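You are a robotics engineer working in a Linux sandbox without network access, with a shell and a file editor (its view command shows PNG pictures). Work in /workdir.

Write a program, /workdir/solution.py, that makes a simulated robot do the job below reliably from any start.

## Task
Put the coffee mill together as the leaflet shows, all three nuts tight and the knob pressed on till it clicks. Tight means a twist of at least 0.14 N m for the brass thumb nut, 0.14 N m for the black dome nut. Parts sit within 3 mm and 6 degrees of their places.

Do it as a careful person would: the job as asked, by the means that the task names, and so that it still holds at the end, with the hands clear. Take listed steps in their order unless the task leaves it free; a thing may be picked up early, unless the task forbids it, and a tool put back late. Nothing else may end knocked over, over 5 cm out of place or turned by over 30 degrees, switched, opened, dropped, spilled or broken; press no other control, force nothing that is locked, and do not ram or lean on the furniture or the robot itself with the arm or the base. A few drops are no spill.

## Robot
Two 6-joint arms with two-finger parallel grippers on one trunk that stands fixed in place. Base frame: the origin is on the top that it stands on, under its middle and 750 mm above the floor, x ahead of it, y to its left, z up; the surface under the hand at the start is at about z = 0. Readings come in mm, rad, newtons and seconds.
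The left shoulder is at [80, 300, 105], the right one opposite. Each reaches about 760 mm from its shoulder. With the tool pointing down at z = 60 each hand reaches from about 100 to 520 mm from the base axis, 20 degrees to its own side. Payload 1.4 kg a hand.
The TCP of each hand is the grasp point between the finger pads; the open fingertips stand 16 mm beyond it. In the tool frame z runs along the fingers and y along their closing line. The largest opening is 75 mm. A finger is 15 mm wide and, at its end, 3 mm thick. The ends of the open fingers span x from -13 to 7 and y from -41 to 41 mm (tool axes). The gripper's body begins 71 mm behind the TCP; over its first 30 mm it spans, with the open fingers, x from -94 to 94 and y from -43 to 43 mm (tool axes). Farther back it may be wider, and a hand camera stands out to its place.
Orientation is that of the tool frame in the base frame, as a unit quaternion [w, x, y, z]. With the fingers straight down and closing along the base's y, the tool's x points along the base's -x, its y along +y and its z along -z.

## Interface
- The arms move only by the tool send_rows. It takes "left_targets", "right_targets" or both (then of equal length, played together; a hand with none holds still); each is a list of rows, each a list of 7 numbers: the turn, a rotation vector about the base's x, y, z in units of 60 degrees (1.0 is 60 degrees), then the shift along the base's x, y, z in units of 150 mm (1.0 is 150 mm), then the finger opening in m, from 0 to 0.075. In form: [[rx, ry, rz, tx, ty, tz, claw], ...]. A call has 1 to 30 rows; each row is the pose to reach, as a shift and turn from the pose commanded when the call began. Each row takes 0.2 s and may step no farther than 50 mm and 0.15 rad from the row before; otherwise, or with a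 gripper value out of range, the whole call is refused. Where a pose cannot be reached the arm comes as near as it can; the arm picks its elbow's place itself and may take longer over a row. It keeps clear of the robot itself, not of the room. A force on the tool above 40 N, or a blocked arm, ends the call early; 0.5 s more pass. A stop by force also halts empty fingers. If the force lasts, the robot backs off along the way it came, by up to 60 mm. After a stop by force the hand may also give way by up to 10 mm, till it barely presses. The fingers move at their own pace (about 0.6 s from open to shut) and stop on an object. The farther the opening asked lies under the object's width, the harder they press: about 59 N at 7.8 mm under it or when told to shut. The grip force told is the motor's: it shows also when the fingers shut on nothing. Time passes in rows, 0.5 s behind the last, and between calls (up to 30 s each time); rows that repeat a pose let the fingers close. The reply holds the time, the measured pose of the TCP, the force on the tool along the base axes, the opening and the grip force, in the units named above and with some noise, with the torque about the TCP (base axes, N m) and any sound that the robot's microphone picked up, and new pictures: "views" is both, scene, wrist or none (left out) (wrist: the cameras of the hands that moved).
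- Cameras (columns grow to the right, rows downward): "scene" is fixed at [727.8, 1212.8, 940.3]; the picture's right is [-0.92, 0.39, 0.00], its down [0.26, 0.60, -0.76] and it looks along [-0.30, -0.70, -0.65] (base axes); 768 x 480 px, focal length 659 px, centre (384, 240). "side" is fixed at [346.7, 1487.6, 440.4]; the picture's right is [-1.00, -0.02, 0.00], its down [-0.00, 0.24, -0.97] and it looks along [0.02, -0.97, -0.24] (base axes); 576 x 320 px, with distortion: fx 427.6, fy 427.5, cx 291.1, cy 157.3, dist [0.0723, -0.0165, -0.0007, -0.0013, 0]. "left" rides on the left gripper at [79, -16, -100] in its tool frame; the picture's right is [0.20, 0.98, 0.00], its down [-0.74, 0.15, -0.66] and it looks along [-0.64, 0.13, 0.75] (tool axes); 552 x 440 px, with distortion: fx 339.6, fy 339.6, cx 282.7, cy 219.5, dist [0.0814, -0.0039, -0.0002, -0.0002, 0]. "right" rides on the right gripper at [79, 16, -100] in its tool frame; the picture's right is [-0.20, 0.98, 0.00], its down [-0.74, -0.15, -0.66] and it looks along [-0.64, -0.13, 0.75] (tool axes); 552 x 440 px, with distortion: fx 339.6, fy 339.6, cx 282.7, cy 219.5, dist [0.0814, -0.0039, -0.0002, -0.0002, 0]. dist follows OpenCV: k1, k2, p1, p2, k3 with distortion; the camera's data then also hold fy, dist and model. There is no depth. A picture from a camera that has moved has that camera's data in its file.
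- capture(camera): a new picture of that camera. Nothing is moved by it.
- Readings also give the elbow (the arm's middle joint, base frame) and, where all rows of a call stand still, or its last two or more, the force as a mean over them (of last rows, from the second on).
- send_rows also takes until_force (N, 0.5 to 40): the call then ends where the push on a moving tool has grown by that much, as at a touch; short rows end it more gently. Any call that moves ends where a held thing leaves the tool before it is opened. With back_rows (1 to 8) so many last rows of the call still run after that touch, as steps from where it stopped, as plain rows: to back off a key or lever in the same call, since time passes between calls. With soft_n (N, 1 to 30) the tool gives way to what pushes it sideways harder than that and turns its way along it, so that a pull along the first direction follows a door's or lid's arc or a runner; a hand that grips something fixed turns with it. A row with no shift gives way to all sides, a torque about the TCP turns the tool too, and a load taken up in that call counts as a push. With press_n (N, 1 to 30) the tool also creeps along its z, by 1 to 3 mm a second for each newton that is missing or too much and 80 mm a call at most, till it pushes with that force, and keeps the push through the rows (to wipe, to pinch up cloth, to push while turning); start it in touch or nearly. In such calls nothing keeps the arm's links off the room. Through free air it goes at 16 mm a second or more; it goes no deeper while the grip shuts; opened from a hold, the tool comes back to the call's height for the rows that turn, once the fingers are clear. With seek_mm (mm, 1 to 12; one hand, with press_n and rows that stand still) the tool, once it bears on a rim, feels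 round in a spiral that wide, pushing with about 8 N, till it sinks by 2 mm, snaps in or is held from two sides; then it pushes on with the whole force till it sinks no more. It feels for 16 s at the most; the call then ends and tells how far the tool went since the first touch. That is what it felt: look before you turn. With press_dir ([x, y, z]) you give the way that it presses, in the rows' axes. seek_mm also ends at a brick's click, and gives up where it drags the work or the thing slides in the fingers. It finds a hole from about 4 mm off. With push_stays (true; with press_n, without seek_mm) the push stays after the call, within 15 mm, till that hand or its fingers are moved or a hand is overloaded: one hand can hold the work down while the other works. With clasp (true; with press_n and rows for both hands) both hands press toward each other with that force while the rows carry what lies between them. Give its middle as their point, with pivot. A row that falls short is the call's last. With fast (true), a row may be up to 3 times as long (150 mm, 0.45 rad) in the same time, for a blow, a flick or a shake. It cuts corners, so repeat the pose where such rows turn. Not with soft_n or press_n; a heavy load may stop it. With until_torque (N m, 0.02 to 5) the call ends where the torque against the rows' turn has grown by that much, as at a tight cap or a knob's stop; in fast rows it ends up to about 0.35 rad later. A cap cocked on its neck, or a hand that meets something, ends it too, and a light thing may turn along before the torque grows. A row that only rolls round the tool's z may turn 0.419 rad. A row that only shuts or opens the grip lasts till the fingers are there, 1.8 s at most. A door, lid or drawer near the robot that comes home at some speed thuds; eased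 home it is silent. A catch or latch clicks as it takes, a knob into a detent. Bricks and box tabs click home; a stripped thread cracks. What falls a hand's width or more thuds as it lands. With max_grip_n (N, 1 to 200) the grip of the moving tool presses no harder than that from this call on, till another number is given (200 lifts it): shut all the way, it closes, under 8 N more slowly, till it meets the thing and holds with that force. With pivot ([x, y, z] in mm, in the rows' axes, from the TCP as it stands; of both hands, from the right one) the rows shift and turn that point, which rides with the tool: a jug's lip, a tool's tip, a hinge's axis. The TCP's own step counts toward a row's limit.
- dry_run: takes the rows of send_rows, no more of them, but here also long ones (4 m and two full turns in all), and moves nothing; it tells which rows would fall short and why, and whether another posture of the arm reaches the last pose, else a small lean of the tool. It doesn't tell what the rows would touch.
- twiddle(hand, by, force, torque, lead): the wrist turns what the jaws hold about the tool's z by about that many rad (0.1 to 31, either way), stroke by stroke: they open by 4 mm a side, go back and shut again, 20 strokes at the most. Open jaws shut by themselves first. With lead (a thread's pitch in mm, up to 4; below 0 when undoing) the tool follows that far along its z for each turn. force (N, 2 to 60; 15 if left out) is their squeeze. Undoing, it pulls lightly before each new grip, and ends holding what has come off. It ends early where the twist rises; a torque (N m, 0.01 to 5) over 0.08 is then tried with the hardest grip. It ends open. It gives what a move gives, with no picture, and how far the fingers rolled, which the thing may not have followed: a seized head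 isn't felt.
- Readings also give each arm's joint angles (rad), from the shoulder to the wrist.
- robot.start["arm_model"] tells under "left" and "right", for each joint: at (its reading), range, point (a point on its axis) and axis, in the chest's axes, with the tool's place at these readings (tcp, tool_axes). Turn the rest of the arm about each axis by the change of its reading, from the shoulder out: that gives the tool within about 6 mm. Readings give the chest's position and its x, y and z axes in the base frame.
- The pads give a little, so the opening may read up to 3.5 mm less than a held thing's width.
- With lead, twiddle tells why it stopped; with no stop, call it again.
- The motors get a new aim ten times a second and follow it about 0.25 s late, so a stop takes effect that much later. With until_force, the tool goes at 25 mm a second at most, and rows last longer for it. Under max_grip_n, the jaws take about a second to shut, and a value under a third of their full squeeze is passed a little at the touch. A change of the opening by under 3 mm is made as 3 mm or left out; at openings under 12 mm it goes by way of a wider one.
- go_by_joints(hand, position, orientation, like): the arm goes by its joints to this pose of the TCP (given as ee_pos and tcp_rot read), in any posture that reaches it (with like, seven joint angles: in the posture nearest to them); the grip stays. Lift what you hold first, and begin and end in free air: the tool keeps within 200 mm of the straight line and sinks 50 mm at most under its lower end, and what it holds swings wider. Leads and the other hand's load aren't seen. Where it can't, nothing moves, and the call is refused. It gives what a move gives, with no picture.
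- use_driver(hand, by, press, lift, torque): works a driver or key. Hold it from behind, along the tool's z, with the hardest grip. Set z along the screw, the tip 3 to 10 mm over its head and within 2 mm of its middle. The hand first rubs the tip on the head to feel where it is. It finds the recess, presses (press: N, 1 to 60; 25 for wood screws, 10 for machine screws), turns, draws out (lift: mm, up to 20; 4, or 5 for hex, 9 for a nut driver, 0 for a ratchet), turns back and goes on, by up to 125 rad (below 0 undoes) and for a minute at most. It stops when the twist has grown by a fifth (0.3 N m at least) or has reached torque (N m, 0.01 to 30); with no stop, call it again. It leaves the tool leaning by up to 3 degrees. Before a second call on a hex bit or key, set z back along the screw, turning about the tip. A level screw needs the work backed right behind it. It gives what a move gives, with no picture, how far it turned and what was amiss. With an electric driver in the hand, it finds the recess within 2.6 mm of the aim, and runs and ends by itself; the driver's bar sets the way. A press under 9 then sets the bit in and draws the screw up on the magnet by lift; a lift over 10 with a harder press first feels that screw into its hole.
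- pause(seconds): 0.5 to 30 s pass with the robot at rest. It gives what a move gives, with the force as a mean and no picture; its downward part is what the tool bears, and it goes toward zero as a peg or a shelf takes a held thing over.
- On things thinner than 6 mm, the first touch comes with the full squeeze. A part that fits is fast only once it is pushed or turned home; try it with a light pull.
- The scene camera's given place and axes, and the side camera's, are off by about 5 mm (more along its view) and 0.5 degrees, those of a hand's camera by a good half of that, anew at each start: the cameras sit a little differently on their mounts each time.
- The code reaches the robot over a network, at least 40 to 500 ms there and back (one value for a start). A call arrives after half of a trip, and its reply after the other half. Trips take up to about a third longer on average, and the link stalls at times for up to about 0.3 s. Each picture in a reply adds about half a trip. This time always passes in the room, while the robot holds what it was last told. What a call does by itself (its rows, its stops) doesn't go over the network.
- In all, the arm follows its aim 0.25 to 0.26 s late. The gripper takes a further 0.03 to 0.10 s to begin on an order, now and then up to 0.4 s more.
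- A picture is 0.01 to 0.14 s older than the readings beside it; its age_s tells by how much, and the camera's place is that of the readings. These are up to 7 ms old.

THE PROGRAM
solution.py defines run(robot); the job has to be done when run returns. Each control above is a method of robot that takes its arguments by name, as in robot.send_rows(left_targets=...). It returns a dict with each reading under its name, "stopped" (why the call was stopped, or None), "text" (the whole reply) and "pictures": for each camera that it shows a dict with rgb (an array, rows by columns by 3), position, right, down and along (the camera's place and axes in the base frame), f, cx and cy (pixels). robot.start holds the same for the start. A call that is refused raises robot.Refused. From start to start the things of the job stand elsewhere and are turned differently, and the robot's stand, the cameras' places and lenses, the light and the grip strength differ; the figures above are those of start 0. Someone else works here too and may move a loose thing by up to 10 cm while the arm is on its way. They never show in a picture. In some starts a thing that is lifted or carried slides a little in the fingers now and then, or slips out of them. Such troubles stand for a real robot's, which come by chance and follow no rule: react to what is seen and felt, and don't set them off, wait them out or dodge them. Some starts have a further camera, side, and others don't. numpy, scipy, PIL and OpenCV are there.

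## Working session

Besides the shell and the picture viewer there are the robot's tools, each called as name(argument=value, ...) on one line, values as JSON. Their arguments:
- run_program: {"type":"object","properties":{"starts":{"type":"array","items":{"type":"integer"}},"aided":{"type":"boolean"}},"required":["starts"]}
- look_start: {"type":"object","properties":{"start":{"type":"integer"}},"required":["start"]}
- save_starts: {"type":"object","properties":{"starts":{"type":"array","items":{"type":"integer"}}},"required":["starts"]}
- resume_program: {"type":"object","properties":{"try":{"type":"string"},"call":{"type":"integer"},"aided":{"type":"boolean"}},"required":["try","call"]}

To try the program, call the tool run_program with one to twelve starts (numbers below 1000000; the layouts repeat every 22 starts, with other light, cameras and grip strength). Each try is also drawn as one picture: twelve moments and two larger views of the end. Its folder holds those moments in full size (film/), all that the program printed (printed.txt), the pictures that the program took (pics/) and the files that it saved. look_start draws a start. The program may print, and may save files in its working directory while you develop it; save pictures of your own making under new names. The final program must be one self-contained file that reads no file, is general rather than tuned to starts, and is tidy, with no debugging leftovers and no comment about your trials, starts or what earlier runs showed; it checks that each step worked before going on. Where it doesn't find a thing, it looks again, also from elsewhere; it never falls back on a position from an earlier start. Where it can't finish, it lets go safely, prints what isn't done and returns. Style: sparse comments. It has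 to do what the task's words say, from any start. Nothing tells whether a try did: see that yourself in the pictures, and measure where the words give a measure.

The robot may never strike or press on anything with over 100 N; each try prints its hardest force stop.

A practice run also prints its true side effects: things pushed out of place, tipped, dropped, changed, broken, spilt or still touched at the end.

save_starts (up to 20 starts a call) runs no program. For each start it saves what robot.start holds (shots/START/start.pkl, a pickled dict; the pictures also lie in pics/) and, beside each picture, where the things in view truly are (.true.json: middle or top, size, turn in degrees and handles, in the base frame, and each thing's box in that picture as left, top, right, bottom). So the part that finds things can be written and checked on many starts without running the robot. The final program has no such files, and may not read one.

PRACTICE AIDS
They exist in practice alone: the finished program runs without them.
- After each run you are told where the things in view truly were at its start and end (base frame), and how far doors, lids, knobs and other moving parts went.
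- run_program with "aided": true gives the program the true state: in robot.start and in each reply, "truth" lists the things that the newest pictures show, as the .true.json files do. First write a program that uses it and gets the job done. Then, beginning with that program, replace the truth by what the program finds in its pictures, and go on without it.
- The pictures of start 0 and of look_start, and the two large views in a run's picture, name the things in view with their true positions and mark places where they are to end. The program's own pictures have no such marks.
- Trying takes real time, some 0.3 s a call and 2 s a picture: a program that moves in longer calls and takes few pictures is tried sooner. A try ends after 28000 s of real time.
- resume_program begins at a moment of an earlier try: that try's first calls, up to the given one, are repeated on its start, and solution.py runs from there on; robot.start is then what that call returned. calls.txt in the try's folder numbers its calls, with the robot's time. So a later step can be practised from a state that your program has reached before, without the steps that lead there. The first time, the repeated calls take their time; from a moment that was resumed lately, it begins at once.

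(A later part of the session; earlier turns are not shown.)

```bash
cd /workdir && cat src/78_finder.py src/70_search.py
```

```text
# ---------------------------------------------------------------- looking for what is lost

SURE = 0.45
ON_BLOCK = spread((0.4, 0.4, 0.1), (0.5, 0.5, 3))
ASIDE = (1.1, -0.5), (-0.4, 0.8), (2.1, -1.6)


class Finder:
    """Finds things in pictures of the whole table and makes sure of each from close by."""

    def __init__(self, world):
        self.world, self.tried, self.views, eye = world, [], [], world.scene.T
        self.centre = eye[:3, 3] - eye[:3, 2] * eye[2, 3] / eye[2, 2]

    def lost(self):
        return [t for t in self.world.things.values() if not t.known]

    def survey(self):
        self.find_lost()
        self.square(self.world["body"])
        self.face(self.world["body"])

    def find_lost(self):
        world, self.tried, self.views = self.world, [], []
        for thing in self.lost():
            seats = [SEATS[thing.name]] + [STAND] * (thing.name == "spindle") if thing.name in SEATS else []
            if thing.hint is not None and not thing.known and not any(self.in_seat(thing, seat) for seat in seats):
                self.inspect(thing, thing.hint, 150)
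        for n, view in enumerate(self.overviews() if self.lost() else ()):
            self.follow_up(view, n)
            if not self.lost():
                return
        if self.lost():
            raise Stuck("not found: " + ", ".join(t.name for t in self.lost()))

    def overviews(self):
        """The scene camera's pictures with the arms swung aside, the close ones taken so far, then patch by patch."""
        world = self.world
        for swings in ASIDE:
            for arm, swing in zip(world.arms, swings):
                world.travel(arm, RAISED + (swing, 0, 0, 0, 0, 0), False)
            yield View(world, Picture(world.robot.capture(camera="scene")["pictures"]["scene"]))
        yield from self.views[:]
        patches = np.array([(x, y, 0) for x in np.arange(-3, 4) * 190 for y in np.arange(-3, 4) * 190]) + self.centre
        patches = patches[world.beyond_table(patches) < 170] if world["easel"].known else []
        near = next((t.hint for t in self.lost() if t.hint is not None), self.centre)
        for patch in sorted(patches, key=lambda p: norm(p - near)):
            arm = self.approach(patch, -UP, 340, world.things.values())
            if arm:
                yield View(world, world.snap(arm), arm)

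    def follow_up(self, view, n):
        """Inspect the places where a picture seems to show lost things; the later it is, the less sure they may be."""
        world = self.world
        if not world["easel"].known:
            fits = view.boards(world["easel"], self.centre, 560, 8)
            if not fits or fits[0].worth < 0.6 - 0.2 * min(n, 2):
                return
            self.note(world["easel"], fits[0], view.source())
        for thing in self.lost():
            if thing.known or thing.name == "spindle" and not world["block"].known:
                continue
            centre = world["body"].middle if world["body"].known else self.centre
            fits = view.sightings(thing, centre, 450 if thing.name == "body" else 680, 6)
            for fit in fits:
                fit.worth -= max(norm(fit.spot - centre) - 450, 0) / 1000
            for fit in sorted(fits, key=lambda f: -f.worth)[:3]:
                if fit.worth > max(0.3 - 0.06 * n, 0.15) and not thing.known and self.vacant(thing, fit.spot):
                    self.inspect(thing, fit.spot, 70)
            if thing.known and not view.arm:
                world.measure(view.pic, view.source, thing)

    def vacant(self, thing, spot):
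        return all(t.solid.distance(apply(inv(t.T), [spot]))[0] > 6 for t in self.world.things.values()
                   if t.known and not t.on(thing))

    def approach(self, point, wish, far, skip=()):
        """Bring a hand's camera before a point. Gives the arm, or None."""
        world = self.world
        for arm in sorted(world.arms, key=lambda a: norm(point - a.base[:3, 3]) - 250 * (a is world.left)):
            if norm(point - arm.base[:3, 3]) < 950:
                world.park(world.other(arm))
                q = world.vantage(arm, point, wish, far, skip)
                if q is not None:
                    world.travel(arm, q)
                    return arm
        return None

    def inspect(self, thing, spot, reach):
        """Look at a place from close by, and again from elsewhere as long as something like the thing shows there."""
        if any(other is thing and norm(spot - place) < 30 for other, place in self.tried):
            return
        self.tried.append((thing, spot))
        start = self.world.rng.uniform(0, 2 * PI)
        for n in range(4):
            arm = self.approach(spot, rz(start + 2.4 * n) @ (0.4, 0, -1), 150 + reach / 2 + thing.solid.radius,
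                                [t for t in self.world.things.values() if t.on(thing)])
            fit = arm and self.recognise(arm, thing, spot, reach, SURE - 0.03 * n)
            if thing.known or not fit or fit.worth < 0.18 + 0.05 * n:
                return
            spot, reach = fit.spot, 70

    def recognise(self, arm, thing, spot, reach, sure):
        """Note the lost things that fit near a spot better than any like them. Gives the sought one's best fit."""
        world = self.world
        pic = world.snap(arm)
        for other in world.near(spot) + [world["easel"]]:
            world.measure(pic, arm.camera, other, arm)
        view, kinds = View(world, pic, arm), {}
        self.views += [view] * (len(self.views) < 12)
        for other in sorted(world.things.values(), key=lambda t: (t is not thing, t.known)):
            searched = other.hint is not None or other.name not in ("spindle", "easel")
            if other is thing or searched and not other.done and 0.45 < other.solid.radius / thing.solid.radius < 2.2:
                kinds.setdefault(other.kind, other)
        fits, taken, rest = [(fit, t) for t in kinds.values() for fit in view.closely(t, spot, reach)], [], []
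        for fit, other in sorted(fits, key=lambda f: -f[0].worth - 0.002 * f[1].solid.radius):
            if any(norm(fit.spot - p) < r for p, r in taken) or not self.vacant(other, fit.spot):
                continue
            if fit.worth > sure:
                taken.append((fit.spot, other.solid.radius))
                if not other.known:
                    self.note(other, fit, arm.camera())
                    if other.name == "block" and not world["spindle"].known:
                        self.mount_spindle(pic, arm)
            elif other is thing:
                rest.append(fit)
        return best_of(rest)

    def note(self, thing, fit, camera):
        if thing.name == "body" and thing.hint is not None:
            thing.lay(flat(*fit.place[:2, 3], yaw_of(thing.T) + wrap(yaw_of(fit.place) - yaw_of(thing.T), PI / 2)), 10)
        else:
            thing.lay(fit.place, 40)
            self.world.belief.update(camera.inverse() @ thing.tool(), fit.T, *fit.blunted())
        self.world.mark_table()

    def mount_spindle(self, pic, arm):
        spindle, block = self.world["spindle"], self.world["block"]
        spindle.put(pose(STAND.place), ON_BLOCK, block, ON_BLOCK)
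        if not self.world.measure(pic, arm.camera, spindle, arm, need=0.45):
            spindle.lose(block.middle)

    def square(self, body):
        """Give the body a quarter turn in the belief if its studs and notches show better that way."""
        world, marks = self.world, []
        arm = self.approach(apply(body.T, PLATE * UP), -UP, 240, [body])
        pic = arm and world.snap(arm)
        fit = arm and world.sight(pic, arm, body)
        if not fit:
            body.lose(body.middle)
            body.hint = None
            raise Stuck("the body cannot be made out")
        for T in (fit.T, fit.T @ flat(0, 0, PI / 2)):
            line = Outline(pic, body.solid, T, world.screens(arm.camera().T, arm, body), 1500)
            inner = (line.P[:, 2] > POCKET) & (np.abs(line.P[:, :2]).max(1) < 58)
            marks.append(line.weight[inner] @ (line.equations(T, 1.5)[2][inner] - 0.35))
        if marks[1] > marks[0]:
            self.turn(body, PI / 2)

    def turn(self, body, angle):
        self.world.belief.assign(body.node, body.node.value() @ flat(0, 0, angle))
        self.world.belief.loosen(body.node, ON_TABLE)

    def face(self, body):
        """Turn the body round in the belief if the wall with the dark opening proves to be the other one."""
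        world, votes = self.world, []
        strips = np.array([[(s * x, 0, z) for s in (1, -1) for x in xs for z in (32, 38, 44)]
                           for xs in ((50, 53, 56), (38, 40.5, 43))], float)
        for side in (-1, 1, -1, 1):
            out = body.T[:3, 1] * side
            arm = len(votes) < 2 and self.approach(apply(body.T, (0, 75 * side, 35)), -out - 0.9 * UP, 230)
            if arm:
                pic = world.snap(arm)
                fit = world.sight(pic, arm, body)
                P = strips + (0, 65 * side, 0)
                if fit and unit(inv(fit.T)[:3, 3] - P[0, 0])[1] * side > 0.3:
                    C = apply(fit.T, P)
                    seen = pic.within(pic.project(C))
                    for solid, T, grow in world.screens(arm.camera().T, arm, body):
                        seen &= ~solid.hides(apply(inv(T), C.reshape(-1, 3)), inv(T)[:3, 3], grow).reshape(seen.shape)
                    if seen.sum(1).min() > 6:
                        light = pic.sample(pic.tone, pic.project(C)).mean(2)
                        votes.append(side * (light[0, seen[0]].mean() - light[1, seen[1]].mean() - 0.12))
        if not votes:
            raise Stuck("the body's front cannot be made out")
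        if sum(votes) > 0:
            self.turn(body, PI)

    def in_seat(self, thing, seat):
        """Look for a part in a seat and on the way into it."""
        world, parent = self.world, self.world[seat.parent]
        if not parent.known or not parent.done and seat is not STAND:
            return False
        spot = apply(parent.T @ pose(seat.place), thing.solid.middle * (thing.name != "crank"))
        if norm((thing.hint - spot)[:2]) > 40 + thing.solid.radius:
            return False
        out = parent.T[:3, 1] if seat.level else rz(world.rng.uniform(0, 2 * PI))[:, 0]
        arm = self.approach(spot, 0.6 * out - UP, 200, [t for t in world.things.values() if t.on(parent.root)])
        if not arm:
            return False
        pic, found = world.snap(arm), []
        world.sight(pic, arm, parent.root)
        U, loose = arm.camera().inverse() @ parent.tool(), adjoint(seat.frame)
        loose, screens = loose @ spread((1.5, 1.5, 6), (3, 3, 6)) @ loose.T, world.screens(arm.camera().T, arm, thing)
        for height, turn in itertools.product(np.arange(0, seat.gates[0], 11), TURNS if thing.name == "crank" else [0]):
            V = U @ (pose(seat.place) @ seat.frame @ flat(0, 0, turn, height) @ inv(seat.frame))
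            fit = locate(pic, thing.solid, V.T, world.belief.spread(V) + loose, screens, world.rng)
            if fit and fit.part > 0.3 and fit.score > (SEEN + 0.1) * thing.solid.crisp:
                found.append((fit.score - 0.004 * fit.surprise, inv(U.T) @ fit.T))
        if found:
            T = max(found, key=lambda f: f[0])[1]
            thing.put(T, spread(1.0, 2.0), parent, LOOSE.get(thing.name, spread(1.0, 2.0)))
        return bool(found)


# ---------------------------------------------------------------- finding things

GLARE = (-0.09, 0.03, 0.35)
TINTS = {  # how much greener, warmer and brighter than the table round it a thing looks
    "body": [(-0.08, 0.05, -0.15), (-0.07, 0.2, -0.55)],
    "drawer": [(-0.03, 0.48, 0.05), (-0.05, 0.35, -0.5)], "hopper": [(-0.11, 0.8, -0.7), (-0.09, 0.5, -0.4)],
    "lid": [(-0.08, 0.7, -0.3), (-0.06, 0.45, 0.2), GLARE], "block": [(-0.03, 0.36, 0.22)],
    "spindle": [(-0.04, 0.05, -0.3), GLARE], "crank": [(-0.08, 0, 0), GLARE], "ring": [(-0.05, 0, -0.2), GLARE],
    "wheel": [(-0.08, 0.02, -0.25)], "knob": [(-0.11, 0.34, -0.52)], "dome": [(-0.07, 0, -0.5)],
    "nut": [(0.09, 0.55, -0.15), (0, 0.3, 0.3), GLARE]}
GREEN = 2.0
DRAWINGS = [(-162, 217), (-40, 42), (115, 48)]
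BLANKS = [(-175, 258), (-100, 258), (-110, 170), (-105, 45), (25, 45), (-90, 75), (60, 45), (185, 25), (180, 80)]


class View:
    """A picture of a hand's camera or the scene camera, with where the robot was when it was taken."""

    def __init__(self, world, pic, arm=None):
        self.world, self.pic, self.arm, then = world, pic, arm, arm and arm.camera()
        self.source = (lambda: then) if arm else world.scene.value
        self.rigid = world.hands(self.camera, arm)
        self.robot = np.zeros(pic.size[::-1], np.uint8)
        columns = [(*a.base[:2, 3], z, 42) for a in world.arms for z in (0, 50, 100)]
        columns += [(0, 0, z, MAST) for z in (0, 40)] + [(*p, 25) for p in np.linspace(*MAST_LINE, 20)]
        for plate in (rounded(38, 103, 5) + a.base[:2, 3] - (5, 0) for a in world.arms):
            self.cover(self.robot, apply(inv(self.camera), np.c_[plate, np.zeros(len(plate))]))
        for *p, radius in np.vstack([columns] + [outer_balls(a, a.q, a.width) for a in world.arms if a is not arm]):
            C = apply(inv(self.camera), p)
            if C[2] > 1.5 * radius:
                cv2.circle(self.robot, pic.project(C).astype(int).tolist(), int(radius * pic.focal[0] / C[2]), 1, -1)

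    @property
    def camera(self):
        return self.source().T

    def screens(self, thing):
        return self.rigid + [(t.solid, inv(self.camera) @ t.T, 1.0) for t in self.world.things.values()
                             if t.known and not t.on(thing)]

    def cover(self, mask, P):
        if np.any(P[:, 2] > 25):
            cv2.fillConvexPoly(mask, cv2.convexHull(self.pic.project(P[P[:, 2] > 25]).astype(np.int32)), 1)

    def bare(self, thing):
        """Which pixels show neither the robot nor anything known."""
        taken = self.robot.copy()
        for solid, T, _ in self.screens(thing):
            self.cover(taken, apply(T, solid.shell))
        return 1 - cv2.dilate(taken, np.ones((3, 3)))

    def spots(self, thing, bare, centre, reach, count):
        """Places within reach of a centre where the table has a patch of a thing's size and tint."""
        solid = thing.solid
        size = min(solid.hi[:2] - solid.lo[:2]) / 2
        fine = math.ceil(size / 15)
        n = math.ceil((reach + 2.5 * size) / (size / 4))
        ticks = (np.arange(-n * fine, n * fine) + 0.5) * size / 4 / fine
        level = np.full((len(ticks),) * 2, min(solid.middle[2] * 1.2, 1.3 * size))
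        P = np.dstack([*np.meshgrid(centre[0] + ticks, centre[1] + ticks), level])
        C = apply(inv(self.camera), P)
        uv = self.pic.project(C)
        valid = self.pic.within(uv) & (C[..., 2] > 50) & (self.pic.sample(bare, uv) > 0)
        if valid.sum() < 10:
            return []
        patch = self.pic.sample(self.pic.tints, uv)
        green = np.percentile(patch[valid, 0], 75)
        patch[~valid] = np.median(patch[valid & (np.abs(patch[..., 0] - green) <= 1)], 0)
        patch, P = (cv2.resize(a, (2 * n, 2 * n), interpolation=cv2.INTER_AREA) for a in (patch, P))
        table = cv2.medianBlur(np.clip(patch * 8 + (128, 128, 0), 0, 255).astype(np.uint8), 21) / 8 - (16, 16, 0)
        change = cv2.GaussianBlur(patch - table, (0, 0), 2)
        scores = []
        for tint in TINTS[thing.kind] / TINT_SPREAD:
            along = change @ unit(tint)
            aside = np.linalg.norm(change - along[..., None] * unit(tint), axis=2)
            scores.append(np.tanh(along / norm(tint)) - 0.5 * aside / norm(tint))
        score = np.max(scores, 0) - 0.2 * np.maximum(0.6 * green - table[..., 0], 0)
        score[np.linalg.norm(P[..., :2] - centre[:2], axis=2) > reach] = -1
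        return [P[int(v) + n, int(u) + n, :2] for value, (u, v) in peaks(score, count, 4) if value > 0.1]

    def boards(self, easel, centre, reach, count):
        """The best fits of the leaflet: not green, with its dark drawings and with the table before it."""
        pic, back, ticks, starts = self.pic, inv(self.camera), np.arange(-reach, reach + 1, 10), []
        bare = self.bare(easel)
        grid = np.array([(centre[0] + x, centre[1] + y, 0) for x in ticks for y in ticks if math.hypot(x, y) < reach])
        probes = np.vstack([apply(BOARD, np.c_[DRAWINGS + BLANKS, np.zeros(12)]), [(x, -120, 0) for x in (-150, 0, 150)]])
        tints = np.where(bare[..., None] > 0, cv2.blur(pic.tints, (7, 7)), np.nan).astype(np.float32)
        P, along, maps = easel.solid.P[::4], easel.solid.T[::4], pic.edge_maps(3)
        for R in map(rz, np.arange(90) * 4 * DEG):
            at = grid[unit(grid - self.world.left.base[:3, 3] * (1, 1, 0)) @ R[:, 1] > 0.5]
            if not len(at):
                continue
            uv = pic.project(apply(back, at[:, None] + probes @ R.T))
            green, _, light = np.where(pic.within(uv), np.moveaxis(pic.sample(tints, uv), 2, 0), np.nan)
            green = np.nan_to_num(np.tanh(green - GREEN))
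            darker = np.nan_to_num(np.tanh(light[:, 3:12].reshape(-1, 3, 3) - light[:, :3, None] - 0.5)).mean((1, 2))
            look = darker + np.minimum(green[:, 12:].mean(1), 0.3) - np.maximum(green[:, 3:12].mean(1), -0.3)
            at, look = at[look > 0.4], look[look > 0.4]
            uv, ahead = (pic.project(apply(back, at[:, None] + Q @ R.T)) for Q in (P, P + along))
            bins = np.round(np.arctan2(*(ahead - uv)[..., ::-1].transpose(2, 0, 1)) * 12 / PI + 6).astype(int) % 12
            u, v = np.clip(uv.round().astype(int), 0, np.subtract(pic.size, 1)).transpose(2, 0, 1)
            score = np.mean(np.where(pic.within(uv) & (bare[v, u] > 0), maps[bins, v, u] / 127, 0.15), 1) + 0.3 * look
            starts += [(score[k], look[k], back @ pose(at[k], R)) for k in np.argsort(-score)[:2]]
        fits = []
        for _, look, T in sorted(starts, key=lambda s: -s[0])[:count]:
            fits.append(self.refine(easel, T, self.screens(easel), 4))
            fits[-1].worth += 0.5 * (look - 1.2)
        return sorted(fits, key=lambda f: -f.worth)

    def refine(self, thing, T, screens, width):
        A, solid = adjoint(inv(T)), thing.solid
        cov = A @ self.world.belief.spread(self.source()) @ A.T + solid.sliding(self.camera @ T, 30, 10)
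        cov += spread(0.5, 0.5)
        fit = Fit(self.pic, solid, T, T, cov, screens, (width, 2.5, 1.5, 1.0))
        odd = surprise(cov, twist(T, fit.T), *fit.blunted()) if fit.shown else 0
        fit.place = self.camera @ fit.T
        fit.worth = fit.score / solid.crisp ** 0.5 - 0.07 * math.log1p(odd / 6) - 0.2 * max(0.8 - fit.part, 0)
        return fit

    def flaw(self, thing, T, bare):
        """How badly the colours inside and round an outline suit a thing that lies on the table."""
        pic, solid = self.pic, thing.solid
        uv = pic.project(apply(T, solid.hull))
        pad = 7 + 0.05 * np.ptp(uv, axis=0).max()
        uv = np.stack(np.meshgrid(*np.linspace(uv.min(0) - pad, uv.max(0) + pad, 30).T), -1).reshape(-1, 2)
        uv = uv[pic.within(uv) & (pic.sample(bare, uv) > 0)]
        far = norm(apply(T, solid.middle))
        P, eye, pixel = apply(inv(T), pic.rays(uv) * (far + 2 * solid.radius)), inv(T)[:3, 3], far / pic.focal[0]
        inside, around = solid.hides(P, eye), solid.hides(P, eye, pad * pixel) & ~solid.hides(P, eye, 2.5 * pixel)
        if inside.sum() < 5 or around.sum() < 5:
            return 1.0
        inside, around = pic.sample(pic.tints, uv[inside]), pic.sample(pic.tints, uv[around])
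        table = np.median(around, 0)
        miss = np.linalg.norm(np.median(inside, 0) - table - TINTS[thing.kind] / TINT_SPREAD, axis=1).min()
        mixed = np.mean((np.abs(around[:, 0] - table[0]) > 1.4) | (around[:, 1] > table[1] + 2))
        return 0.1 * max(miss - 1.3, 0) + 0.4 * mixed + 0.15 * max(GREEN - table[0], 0)

    def examine(self, thing, spot, bare, attitudes, slide=0.6):
        """The best fit of a thing that lies in one of the attitudes near a spot of the table, or None."""
        pic, solid, camera, starts = self.pic, thing.solid, self.camera, []
        back = inv(camera)
        middle = apply(back, (*spot, solid.middle[2]))
        pixels = solid.radius * pic.focal[0] / norm(middle)
        screens = [s for s in self.screens(thing) if overlaps(solid, pose(middle - solid.middle), *s[:2])]
        for R in attitudes:
            T = back @ solid.resting(*spot, R)
            line = Outline(pic, solid, T, screens, 120 if slide > 0.2 else 300)
            score = line.slide(T, int(4 + slide * pixels), min(5, 1 + int(slide * pixels / 18)))
            for value, shift in peaks(score, 2) if line.shown > 0.4 * line.whole else ():
                ray = camera[:3, :3] @ pic.rays(pic.project(apply(T, solid.middle)) + shift)
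                drop = apply(camera @ T, solid.middle)[2] - camera[2, 3]
                starts.append((value, back @ solid.resting(*(camera[:3, 3] + ray * drop / ray[2])[:2], R)))
        starts = sorted(starts, key=lambda s: -s[0])[:min(6, 1 + len(attitudes))]
        fits = [self.refine(thing, T, screens, 2 + pixels / 25) for _, T in starts]
        fits = [fit for fit in fits if fit.part > 0.4]
        for fit in fits:
            tipped = thing.hint is not None and abs(tilt_of(fit.place) - tilt_of(thing.T)) > 25 * DEG
            fit.worth -= self.flaw(thing, fit.T, bare) + 0.08 * tipped
            fit.spot = apply(fit.place, solid.middle)
        return best_of(fits)

    def sightings(self, thing, centre, reach, count):
        """The best fit at each of the likeliest spots, best first. Only what has been lost may have tipped over."""
        bare, solid = self.bare(thing), thing.solid
        stances = solid.stances[:1 if thing.hint is None else None]
        fits = (best_of(self.examine(thing, spot, bare, solid.attitudes(stance)) for stance in stances)
                for spot in self.spots(thing, bare, centre, reach, count))
        return sorted(filter(None, fits), key=lambda f: -f.worth)

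    def closely(self, thing, spot, reach):
        """Sightings near a spot, each tried again in all its turns."""
        bare, solid = self.bare(thing), thing.solid
        fits = self.sightings(thing, spot, reach, 3) + [self.examine(thing, spot[:2], bare, solid.attitudes(solid.stances[0]))]
        found = []
        for fit in sorted(filter(None, fits), key=lambda f: -f.worth):
            if fit.worth > 0 and all(norm(fit.spot - other.spot) > 0.6 * solid.radius for other in found):
                attitudes = solid.attitudes(solid.level(fit.place))
                found.append(best_of([fit, self.examine(thing, fit.spot[:2], bare, attitudes, 0.15)]))
        return found


def best_of(fits):
    return max(filter(None, fits), key=lambda f: f.worth, default=None)
```

```bash
cd /workdir && cat src/20_solids.py src/25_parts.py src/10_geom.py
```

```text
# ---------------------------------------------------------------- solids

def polygon_distance(poly, Q):
    d2, inside = np.full(len(Q), np.inf), np.zeros(len(Q), bool)
    for a, b in zip(poly, np.roll(poly, -1, 0)):
        e, w = b - a, Q - a
        t = np.clip(w @ e / (e @ e + 1e-12), 0, 1)
        d2 = np.minimum(d2, (w[:, 0] - t * e[0]) ** 2 + (w[:, 1] - t * e[1]) ** 2)
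        if e[1]:
            inside ^= ((a[1] > Q[:, 1]) != (b[1] > Q[:, 1])) & (w[:, 0] < w[:, 1] * e[0] / e[1])
    return np.sqrt(d2) * np.where(inside, -1, 1)


def circle(r, n=24, x=0.0, y=0.0, phase=0.0):
    a = phase + np.arange(n) * 2 * PI / n
    return np.stack([x + r * np.cos(a), y + r * np.sin(a)], 1)


def rounded(hx, hy, r, n=4):
    return np.array([(sx * (hx - r) + r * math.cos(a), sy * (hy - r) + r * math.sin(a))
                     for k, (sx, sy) in enumerate([(1, 1), (-1, 1), (-1, -1), (1, -1)])
                     for a in np.linspace(k * PI / 2, (k + 1) * PI / 2, n + 1)])


class Piece:
    """A stack of rings: a prism or a turned form, added to a solid or cut from it."""

    def __init__(self, rings, distance, cut, frame):
        self.rings, self.local_distance, self.cut = rings, distance, cut
        self.frame = np.eye(4) if frame is None else frame

    def distance(self, P):
        return self.local_distance(apply(inv(self.frame), P))

    def edges(self):
        """Rows of: start, end and the normals of the two faces that meet there."""
        A = self.rings
        B = np.roll(A, -1, 1)
        N = unit(np.cross(B[:-1] - A[1:], B[1:] - A[:-1]))
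        cap = np.broadcast_to(UP, (1,) + N.shape[1:])
        around = np.stack([A, B, np.concatenate([-cap, N]), np.concatenate([N, cap])], 2)
        along = np.stack([A[:-1], A[1:], np.roll(N, 1, 1), N], 2)
        E = np.concatenate([around.reshape(-1, 4, 3), along.reshape(-1, 4, 3)]) @ self.frame[:3, :3].T
        E[:, :2] += self.frame[:3, 3]
        return E


def prism(poly, z0, z1, cut=False, frame=None):
    poly = np.asarray(poly, float)

    def distance(P):
        a, b = polygon_distance(poly, P[:, :2]), np.maximum(z0 - P[:, 2], P[:, 2] - z1)
        return np.minimum(np.maximum(a, b), 0) + np.hypot(np.maximum(a, 0), np.maximum(b, 0))
    return Piece(np.array([np.c_[poly, np.full(len(poly), z)] for z in (z0, z1)]), distance, cut, frame)


def box(x0, x1, y0, y1, z0, z1, cut=False, frame=None):
    return prism([(x0, y0), (x1, y0), (x1, y1), (x0, y1)], z0, z1, cut, frame)


def lathe(profile, cut=False, frame=None, n=40):
    profile = np.asarray(profile, float)
    section = np.vstack([profile, profile[::-1] * [-1, 1]])
    rings = np.array([np.c_[circle(r, n), np.full(n, z)] for r, z in profile])
    return Piece(rings, lambda P: polygon_distance(section, np.c_[np.hypot(P[:, 0], P[:, 1]), P[:, 2]]), cut, frame)


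def loft(sections, cut=False, frame=None):
    """Rectangles (x0, x1, y0, y1, z), joined in the order of their z."""
    rings = np.array([[(x0, y0, z), (x1, y0, z), (x1, y1, z), (x0, y1, z)] for x0, x1, y0, y1, z in sections], float)
    x0, x1, y0, y1, z = np.array(sections, float).T
    front, side = (np.vstack([np.c_[b, z], np.c_[a, z][::-1]]) for a, b in ((x0, x1), (y0, y1)))
    return Piece(rings, lambda P: np.maximum(polygon_distance(front, P[:, ::2]), polygon_distance(side, P[:, 1:])),
                 cut, frame)


def rod(r, z0, z1, cut=False, frame=None, n=24):
    return lathe([(r, z0), (r, z1)], cut, frame, n)


class Solid:
    """Pieces combined in order, with points along its edges and a table of distances to it."""

    def __init__(self, pieces, spacing=1.2, cell=1.0, turns=1, crisp=1.0, tilts=(0,), rough=0.0):
        self.pieces, self.cell, self.turns, self.crisp, self.rough = pieces, cell, turns, crisp, rough
        self.stances = [ry(tilt * DEG) for tilt in tilts]
        corners = np.vstack([apply(p.frame, p.rings.reshape(-1, 3)) for p in pieces if not p.cut])
        self.lo, self.hi = corners.min(0), corners.max(0)
        self.middle = (self.lo + self.hi) / 2
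        self.radius = np.linalg.norm(corners - self.middle, axis=1).max()
        self.hull = corners[ConvexHull(corners).vertices]
        E = np.vstack([p.edges() for p in pieces])
        length = np.linalg.norm(E[:, 1] - E[:, 0], axis=1)
        count = np.ceil(length / spacing).astype(int)
        row = np.repeat(np.arange(len(E)), count)
        t = np.concatenate([(np.arange(n) + 0.5) / n for n in count if n])
        P = E[row, 0] + (E[row, 1] - E[row, 0]) * t[:, None]
        T, N1, N2 = unit(E[row, 1] - E[row, 0]), E[row, 2], E[row, 3]
        a, b = self.facing(P, T, N1), self.facing(P, T, N2)
        keep, N1, N2 = a * b != 0, N1 * a[:, None], N2 * b[:, None]
        self.source = row[keep], t[keep]
        self.P, self.T, self.N1, self.N2 = P[keep], T[keep], N1[keep], N2[keep]
        self.length = (length / np.maximum(count, 1))[row[keep]]
        self.sharp = np.sum(self.N1 * self.N2, 1) < math.cos(38 * DEG)
        self.shell, self.table = np.vstack([self.hull, self.P[::10]]), None

    def attitudes(self, stance):
        """All the ways it can lie in a stance, 10 degrees apart."""
        span = 360 if abs(stance[2, 2]) < 0.99 else 360 // (self.turns or 36)
        return [rz(yaw * DEG) @ stance for yaw in range(0, span, 10)]

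    def level(self, T):
        """The way of lying on the table that comes nearest to a pose."""
        stance = max(self.stances, key=lambda R: R[2, 2] * T[2, 2] + norm(R[2, :2]) * norm(T[2, :2]))
        return rz(bearing(T[:3, 2]) if abs(stance[2, 2]) < 0.99 else bearing(T[:3, 1]) - PI / 2) @ stance

    def resting(self, x, y, R):
        """The pose in which it lies on the table with its middle over (x, y)."""
        return pose((*(vec(x, y) - R[:2] @ self.middle), -(self.hull @ R[2]).min()), R)

    def sliding(self, T, mm, deg):
        """The covariance for having slid and turned on the table."""
        A = adjoint(inv(T) @ pose(apply(T, self.middle)))
        return A @ spread((mm, mm, 0.1), (0.1, 0.1, deg)) @ A.T

    def keep_edges(self, keep):
        self.P, self.T, self.N1, self.N2, self.length, self.sharp = (
            a[keep] for a in (self.P, self.T, self.N1, self.N2, self.length, self.sharp))

    def exact(self, P):
        d = np.full(len(P), np.inf)
        for p in self.pieces:
            d = np.maximum(d, -p.distance(P)) if p.cut else np.minimum(d, p.distance(P))
        return d

    def facing(self, P, T, N):
        """+1 or -1 where a face with normal N or -N ends at the edge point, else 0."""
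        S = np.cross(T, N)
        return np.sign(sum(k * (self.exact(P + 0.6 * s * S - 0.2 * k * N) < 0) for s in (1, -1) for k in (1, -1)))

    def distance(self, P):
        if self.table is None:
            self.origin = self.lo - 6
            axes = [np.arange(a, b + 6 + self.cell, self.cell) for a, b in zip(self.origin, self.hi)]
            slabs = (np.stack(np.meshgrid(xs, *axes[1:], indexing="ij"), -1) for xs in np.array_split(axes[0], 12))
            self.table = np.vstack([self.exact(s.reshape(-1, 3)).reshape(s.shape[:3]) for s in slabs], dtype=np.float32)
        at = (P - self.origin) / self.cell
        near = np.clip(at, 0, np.array(self.table.shape) - 1)
        d = ndimage.map_coordinates(self.table, near.T, order=1)
        return np.where(d > 0, np.hypot(d, np.linalg.norm(at - near, axis=1) * self.cell), d)

    def hides(self, P, eye, grow=-0.3):
        """Which of the points P are hidden from the eye by this solid (all in its own axes)."""
        way = eye - P
        far = np.linalg.norm(way, axis=1)
        way = way / far[:, None]
        with np.errstate(divide="ignore", invalid="ignore"):
            a, b = (self.lo - 1 - max(grow, 0) - P) / way, (self.hi + 1 + max(grow, 0) - P) / way
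        s = np.maximum(np.minimum(a, b).max(1), 0.0)
        end = np.minimum(np.maximum(a, b).min(1), far)
        hidden, live = np.zeros(len(P), bool), np.flatnonzero(s < end)
        while len(live):
            d = self.distance(P[live] + way[live] * s[live, None]) - grow
            hidden[live[d < 0]] = True
            s[live] += np.maximum(d, self.cell * 0.8)
            live = live[(d >= 0) & (s[live] < end[live])]
        return hidden

    def outline(self, eye):
        """Indices of the edge points that show from the eye, and whether each bounds a face."""
        way = unit(eye - self.P)
        a, b = np.sum(way * self.N1, 1), np.sum(way * self.N2, 1)
        rim = (a > 0) != (b > 0)
        k = np.flatnonzero(rim | (self.sharp & (a > 0) & (b > 0)))
        k = k[~self.hides(self.P[k], eye)]
        return k, rim[k]


# ---------------------------------------------------------------- the kit, each part upright with its foot at z = 0

STUD = 51.3
STUD_TOP = 93.0
PLATE = 76.0
POCKET = 62.0
FRONT = -65.0
SILL = 9.5
EAR = 4.5
CRANK = 85.0
SPINDLE_TOP = 105.0
FORWARD = pose(R=rx(PI / 2))
DIAGONAL = flat(0, 0, PI / 4)
BOARD = pose((0, -95, 0), rx(60 * DEG))


def kit():
    studs = [flat(s * STUD, s * STUD) for s in (1, -1)]
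    body = [prism(rounded(65.1, 65.1, 8.1), POCKET, PLATE), box(-65, 65, FRONT, 65, SILL, 54.2),
            prism(rounded(68.1, 68.1, 4.7, 2), 54.2, POCKET), box(-69.9, 69.9, FRONT, 69.9, 0, SILL),
            box(-46.2, 46.2, FRONT, 46, SILL, 54.2, True), prism(circle(21.9, 16), POCKET, PLATE, True),
            box(-27.6, 27.6, -4.85, 4.85, POCKET, PLATE, True), rod(4.5, 54.2, POCKET, True),
            box(7.5, 16.8, -9.1, 9.1, 54.2, POCKET, True), box(-16.8, -7.5, -9.1, 9.1, 54.2, POCKET, True)]
    body += [rod(2.7, PLATE, STUD_TOP, frame=at) for at in studs]
    drawer = [box(-44.45, 44.45, 0, 107.35, 0, 35.6), box(-39.6, 39.6, 0, 102.45, 4.2, 35.6, True),
              box(-51.75, 51.75, -7.9, 0, 0, 41.5),
              lathe([(4, 7.9), (4, 19.1), (8.8, 21.1), (8.8, 26.3), (5.5, 28.6)], frame=pose((0, 0, 21.3)) @ FORWARD)]
    ring = [rod(20.85, 0, 21.7, n=40), box(-26.5, 26.5, -4.1, 4.1, 0, 11.5), lathe([(13.4, 0), (16.3, 21.7)], True)]
    spindle = [rod(4, -8, 0), lathe([(12.1, 0), (12.4, 5.9), (6.5, 20.4)]), rod(4.92, 20.4, 84),
               box(-3.35, 3.35, -3.35, 3.35, 84, 92.4), rod(2.75, 92.4, SPINDLE_TOP)]
    block = [prism(rounded(35, 35, 6, 3), 0, 14)]
    ear = [(30, -14.2)] + [(72.55 + 12.1 * math.sin(a), -12.1 * math.cos(a)) for a in np.linspace(0, PI, 7)] + [(30, 14.2)]
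    hopper = [rod(33.7, 0, EAR, n=20), prism(np.vstack([ear, np.negative(ear)]), 0, EAR, frame=DIAGONAL),
              lathe([(27, EAR), (27, 12.2), (40.1, 35.9), (40.1, 45.8)]), rod(22, 0, 10.3, True),
              lathe([(17.1, 10.3), (37, 35.9), (37, 45.8)], True), box(-37.8, 37.8, -2.1, 2.1, 37.7, 45.8),
              rod(9.4, 36.5, 45.8), rod(5.7, 36.5, 45.8, True)]
    hopper += [rod(3.9, 0, EAR, True, at) for at in studs]
    nut = [rod(6.8, 0, 5), rod(10.6, 5, 14.7), rod(3.7, 0, 14.7, True)]
    lid = [lathe([(41.1, 0), (41.1, 2.7), (14.95, 5.4), (14.95, 13.6)]), rod(5.2, 0, 13.6, True)]
    wheel = [rod(19.45, 0, 9.6, n=40), rod(5.6, 0, 9.6, True)]
    crank = [rod(11.75, 0, 7.4, n=14), rod(8.9, 0, 7.4, frame=flat(CRANK, 0), n=14), box(0, CRANK, -7, 7, 0, 7.4),
             rod(2.95, 7.4, 23.2, frame=flat(CRANK, 0)), box(-4, 4, -4, 4, 0, 7.4, True)]
    dome = [lathe([(10.75, 0), (10.75, 12.3), (9, 16.4), (5.1, 19.2), (0.5, 20)])]
    knob = [lathe([(9.9, 0), (9.9, 18.4), (14.4, 26.7), (13.9, 31.5), (12.6, 34.4), (6.9, 38.4), (0.5, 40)]),
            rod(3.5, 0, 16, True)]
    wedge = prism([(-95, 0), (56.5, 262.5), (96.5, 0)], -212, 212, frame=pose(R=np.eye(3)[[2, 0, 1]]))
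    easel = Solid([wedge], 6, 6, rough=8)
    easel.keep_edges(np.minimum(easel.N1[:, 1], easel.N2[:, 1]) < -0.5)
    return {"body": Solid(body, 2, 1.5), "drawer": Solid(drawer, 2, 1.5), "ring": Solid(ring, turns=2),
            "spindle": Solid(spindle, 1, 0.8, turns=4, crisp=0.8, tilts=(95.3,)),
            "block": Solid(block, 2, 1.5, turns=4), "hopper": Solid(hopper, 1.6, 1.2, turns=2),
            "nut": Solid(nut, 1, 0.8, turns=0, crisp=0.8, tilts=(0, 52.8, 90, 180)), "lid": Solid(lid, turns=0),
            "wheel": Solid(wheel, turns=0, crisp=0.7), "crank": Solid(crank, crisp=0.9), "easel": easel,
            "dome": Solid(dome, 1, 0.8, turns=0, tilts=(0, 90)), "knob": Solid(knob, turns=0, tilts=(80.4, 0))}


# ---------------------------------------------------------------- the gripper, in tool axes

TIP = 15.0
PAD = vec(-1.5, 0, 11)
OPEN = 75.0
FINGER = [(-75, 5.6, 3.95, 23, -64), (-63.5, 5.7, 3.05, 22.9, -48.7), (-30.8, 5.8, 0.95, 7.25, -11.2),
          (-5.4, 5.9, -0.5, 2.6, 14.7)]
SLIDE = (-94, 6, -48, 48, -95, -62)


def finger(side, width=0.0):
    sections = [(x0, x1, *sorted((side * y0, side * y1)), z) for x0, x1, y0, y1, z in FINGER]
    return loft(sections, frame=pose((0, side * width / 2, 0)))


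def finger_skin():
    x0, x1, y0, y1, z = np.array(FINGER).T
    points = []
    for level in (14.7, 12, 8, 4, 0, -5, -11, -18, -26, -35, -45, -55):
        a, b, c, d = (np.interp(level, z, v) for v in (x0, x1, y0, y1))
        points += [(x, y, level) for x in np.linspace(a, b, 4 if level > 5 else 6) for y in (c, d)]
    return np.array(points)


"""Assemble the coffee mill: find the parts by their outlines, then fit them in the leaflet's order."""
import functools
import itertools
import math

import cv2
import numpy as np
from scipy import ndimage
from scipy.optimize import least_squares
from scipy.spatial import ConvexHull
from scipy.spatial.distance import cdist
from scipy.spatial.transform import Rotation

# ---------------------------------------------------------------- geometry (mm, rad)

PI = math.pi
DEG = PI / 180
UP = np.array([0.0, 0.0, 1.0])


def vec(*v):
    return np.array(v, float)


def norm(v):
    return math.sqrt(np.dot(v, v))


def unit(v):
    return v / (np.linalg.norm(v, axis=-1, keepdims=True) + 1e-12)


def wrap(a, period=2 * PI):
    return (a + period / 2) % period - period / 2


def skew(v):
    return np.array([[0, -v[2], v[1]], [v[2], 0, -v[0]], [-v[1], v[0], 0.0]])


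def rot(w):
    a = norm(w)
    if a < 1e-9:
        return np.eye(3) + skew(w)
    k = skew(np.asarray(w) / a)
    return np.eye(3) + math.sin(a) * k + (1 - math.cos(a)) * k @ k


def rotvec(R):
    v = vec(R[2, 1] - R[1, 2], R[0, 2] - R[2, 0], R[1, 0] - R[0, 1]) / 2
    s, c = norm(v), (R[0, 0] + R[1, 1] + R[2, 2] - 1) / 2
    if c < -0.99:
        return Rotation.from_matrix(R[:3, :3]).as_rotvec()
    return v if s < 1e-9 else v * (math.atan2(s, c) / s)


def rx(a):
    c, s = math.cos(a), math.sin(a)
    return np.array([[1, 0, 0], [0, c, -s], [0, s, c]])


def ry(a):
    c, s = math.cos(a), math.sin(a)
    return np.array([[c, 0, s], [0, 1, 0], [-s, 0, c]])


def rz(a):
    c, s = math.cos(a), math.sin(a)
    return np.array([[c, -s, 0], [s, c, 0], [0, 0, 1]])


def pose(p=(0, 0, 0), R=None):
    T = np.eye(4)
    T[:3, 3] = p
    if R is not None:
        T[:3, :3] = R
    return T


def flat(x, y, yaw=0.0, z=0.0):
    return pose((x, y, z), rz(yaw))


def inv(T):
    return pose(-T[:3, :3].T @ T[:3, 3], T[:3, :3].T)


def apply(T, P):
    return np.asarray(P, float) @ T[:3, :3].T + T[:3, 3]


def shifted(T, d):
    return pose(T[:3, 3] + d, T[:3, :3])


def lifted(T, height):
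    T = np.array(T)
    T[..., 2, 3] += height
    return T


def turned(T, w, about):
    R = rot(w)
    return pose(about + R @ (T[:3, 3] - about), R @ T[:3, :3])


def step(T, d):
    """T moved by the twist d = (shift, turn), given in its own axes."""
    return T @ pose(d[:3], rot(d[3:]))


def twist(A, B):
    """The twist that takes pose A to pose B."""
    R = A[:3, :3].T
    return np.concatenate([R @ (B[:3, 3] - A[:3, 3]), rotvec(R @ B[:3, :3])])


def adjoint(T):
    A = np.zeros((6, 6))
    A[:3, :3] = A[3:, 3:] = T[:3, :3]
    A[:3, 3:] = skew(T[:3, 3]) @ T[:3, :3]
    return A


def yaw_of(T):
    return math.atan2(T[1, 0] - T[0, 1], T[0, 0] + T[1, 1])


def bearing(v):
    return math.atan2(v[1], v[0])


def tilt_of(T):
    return math.acos(min(1.0, max(-1.0, T[2, 2])))


def spread(mm, deg):
    return np.diag(np.concatenate([np.broadcast_to(mm, 3), np.broadcast_to(deg, 3) * DEG]) ** 2)


def about(point, cov):
    A = adjoint(pose(point))
    return A @ cov @ A.T
```

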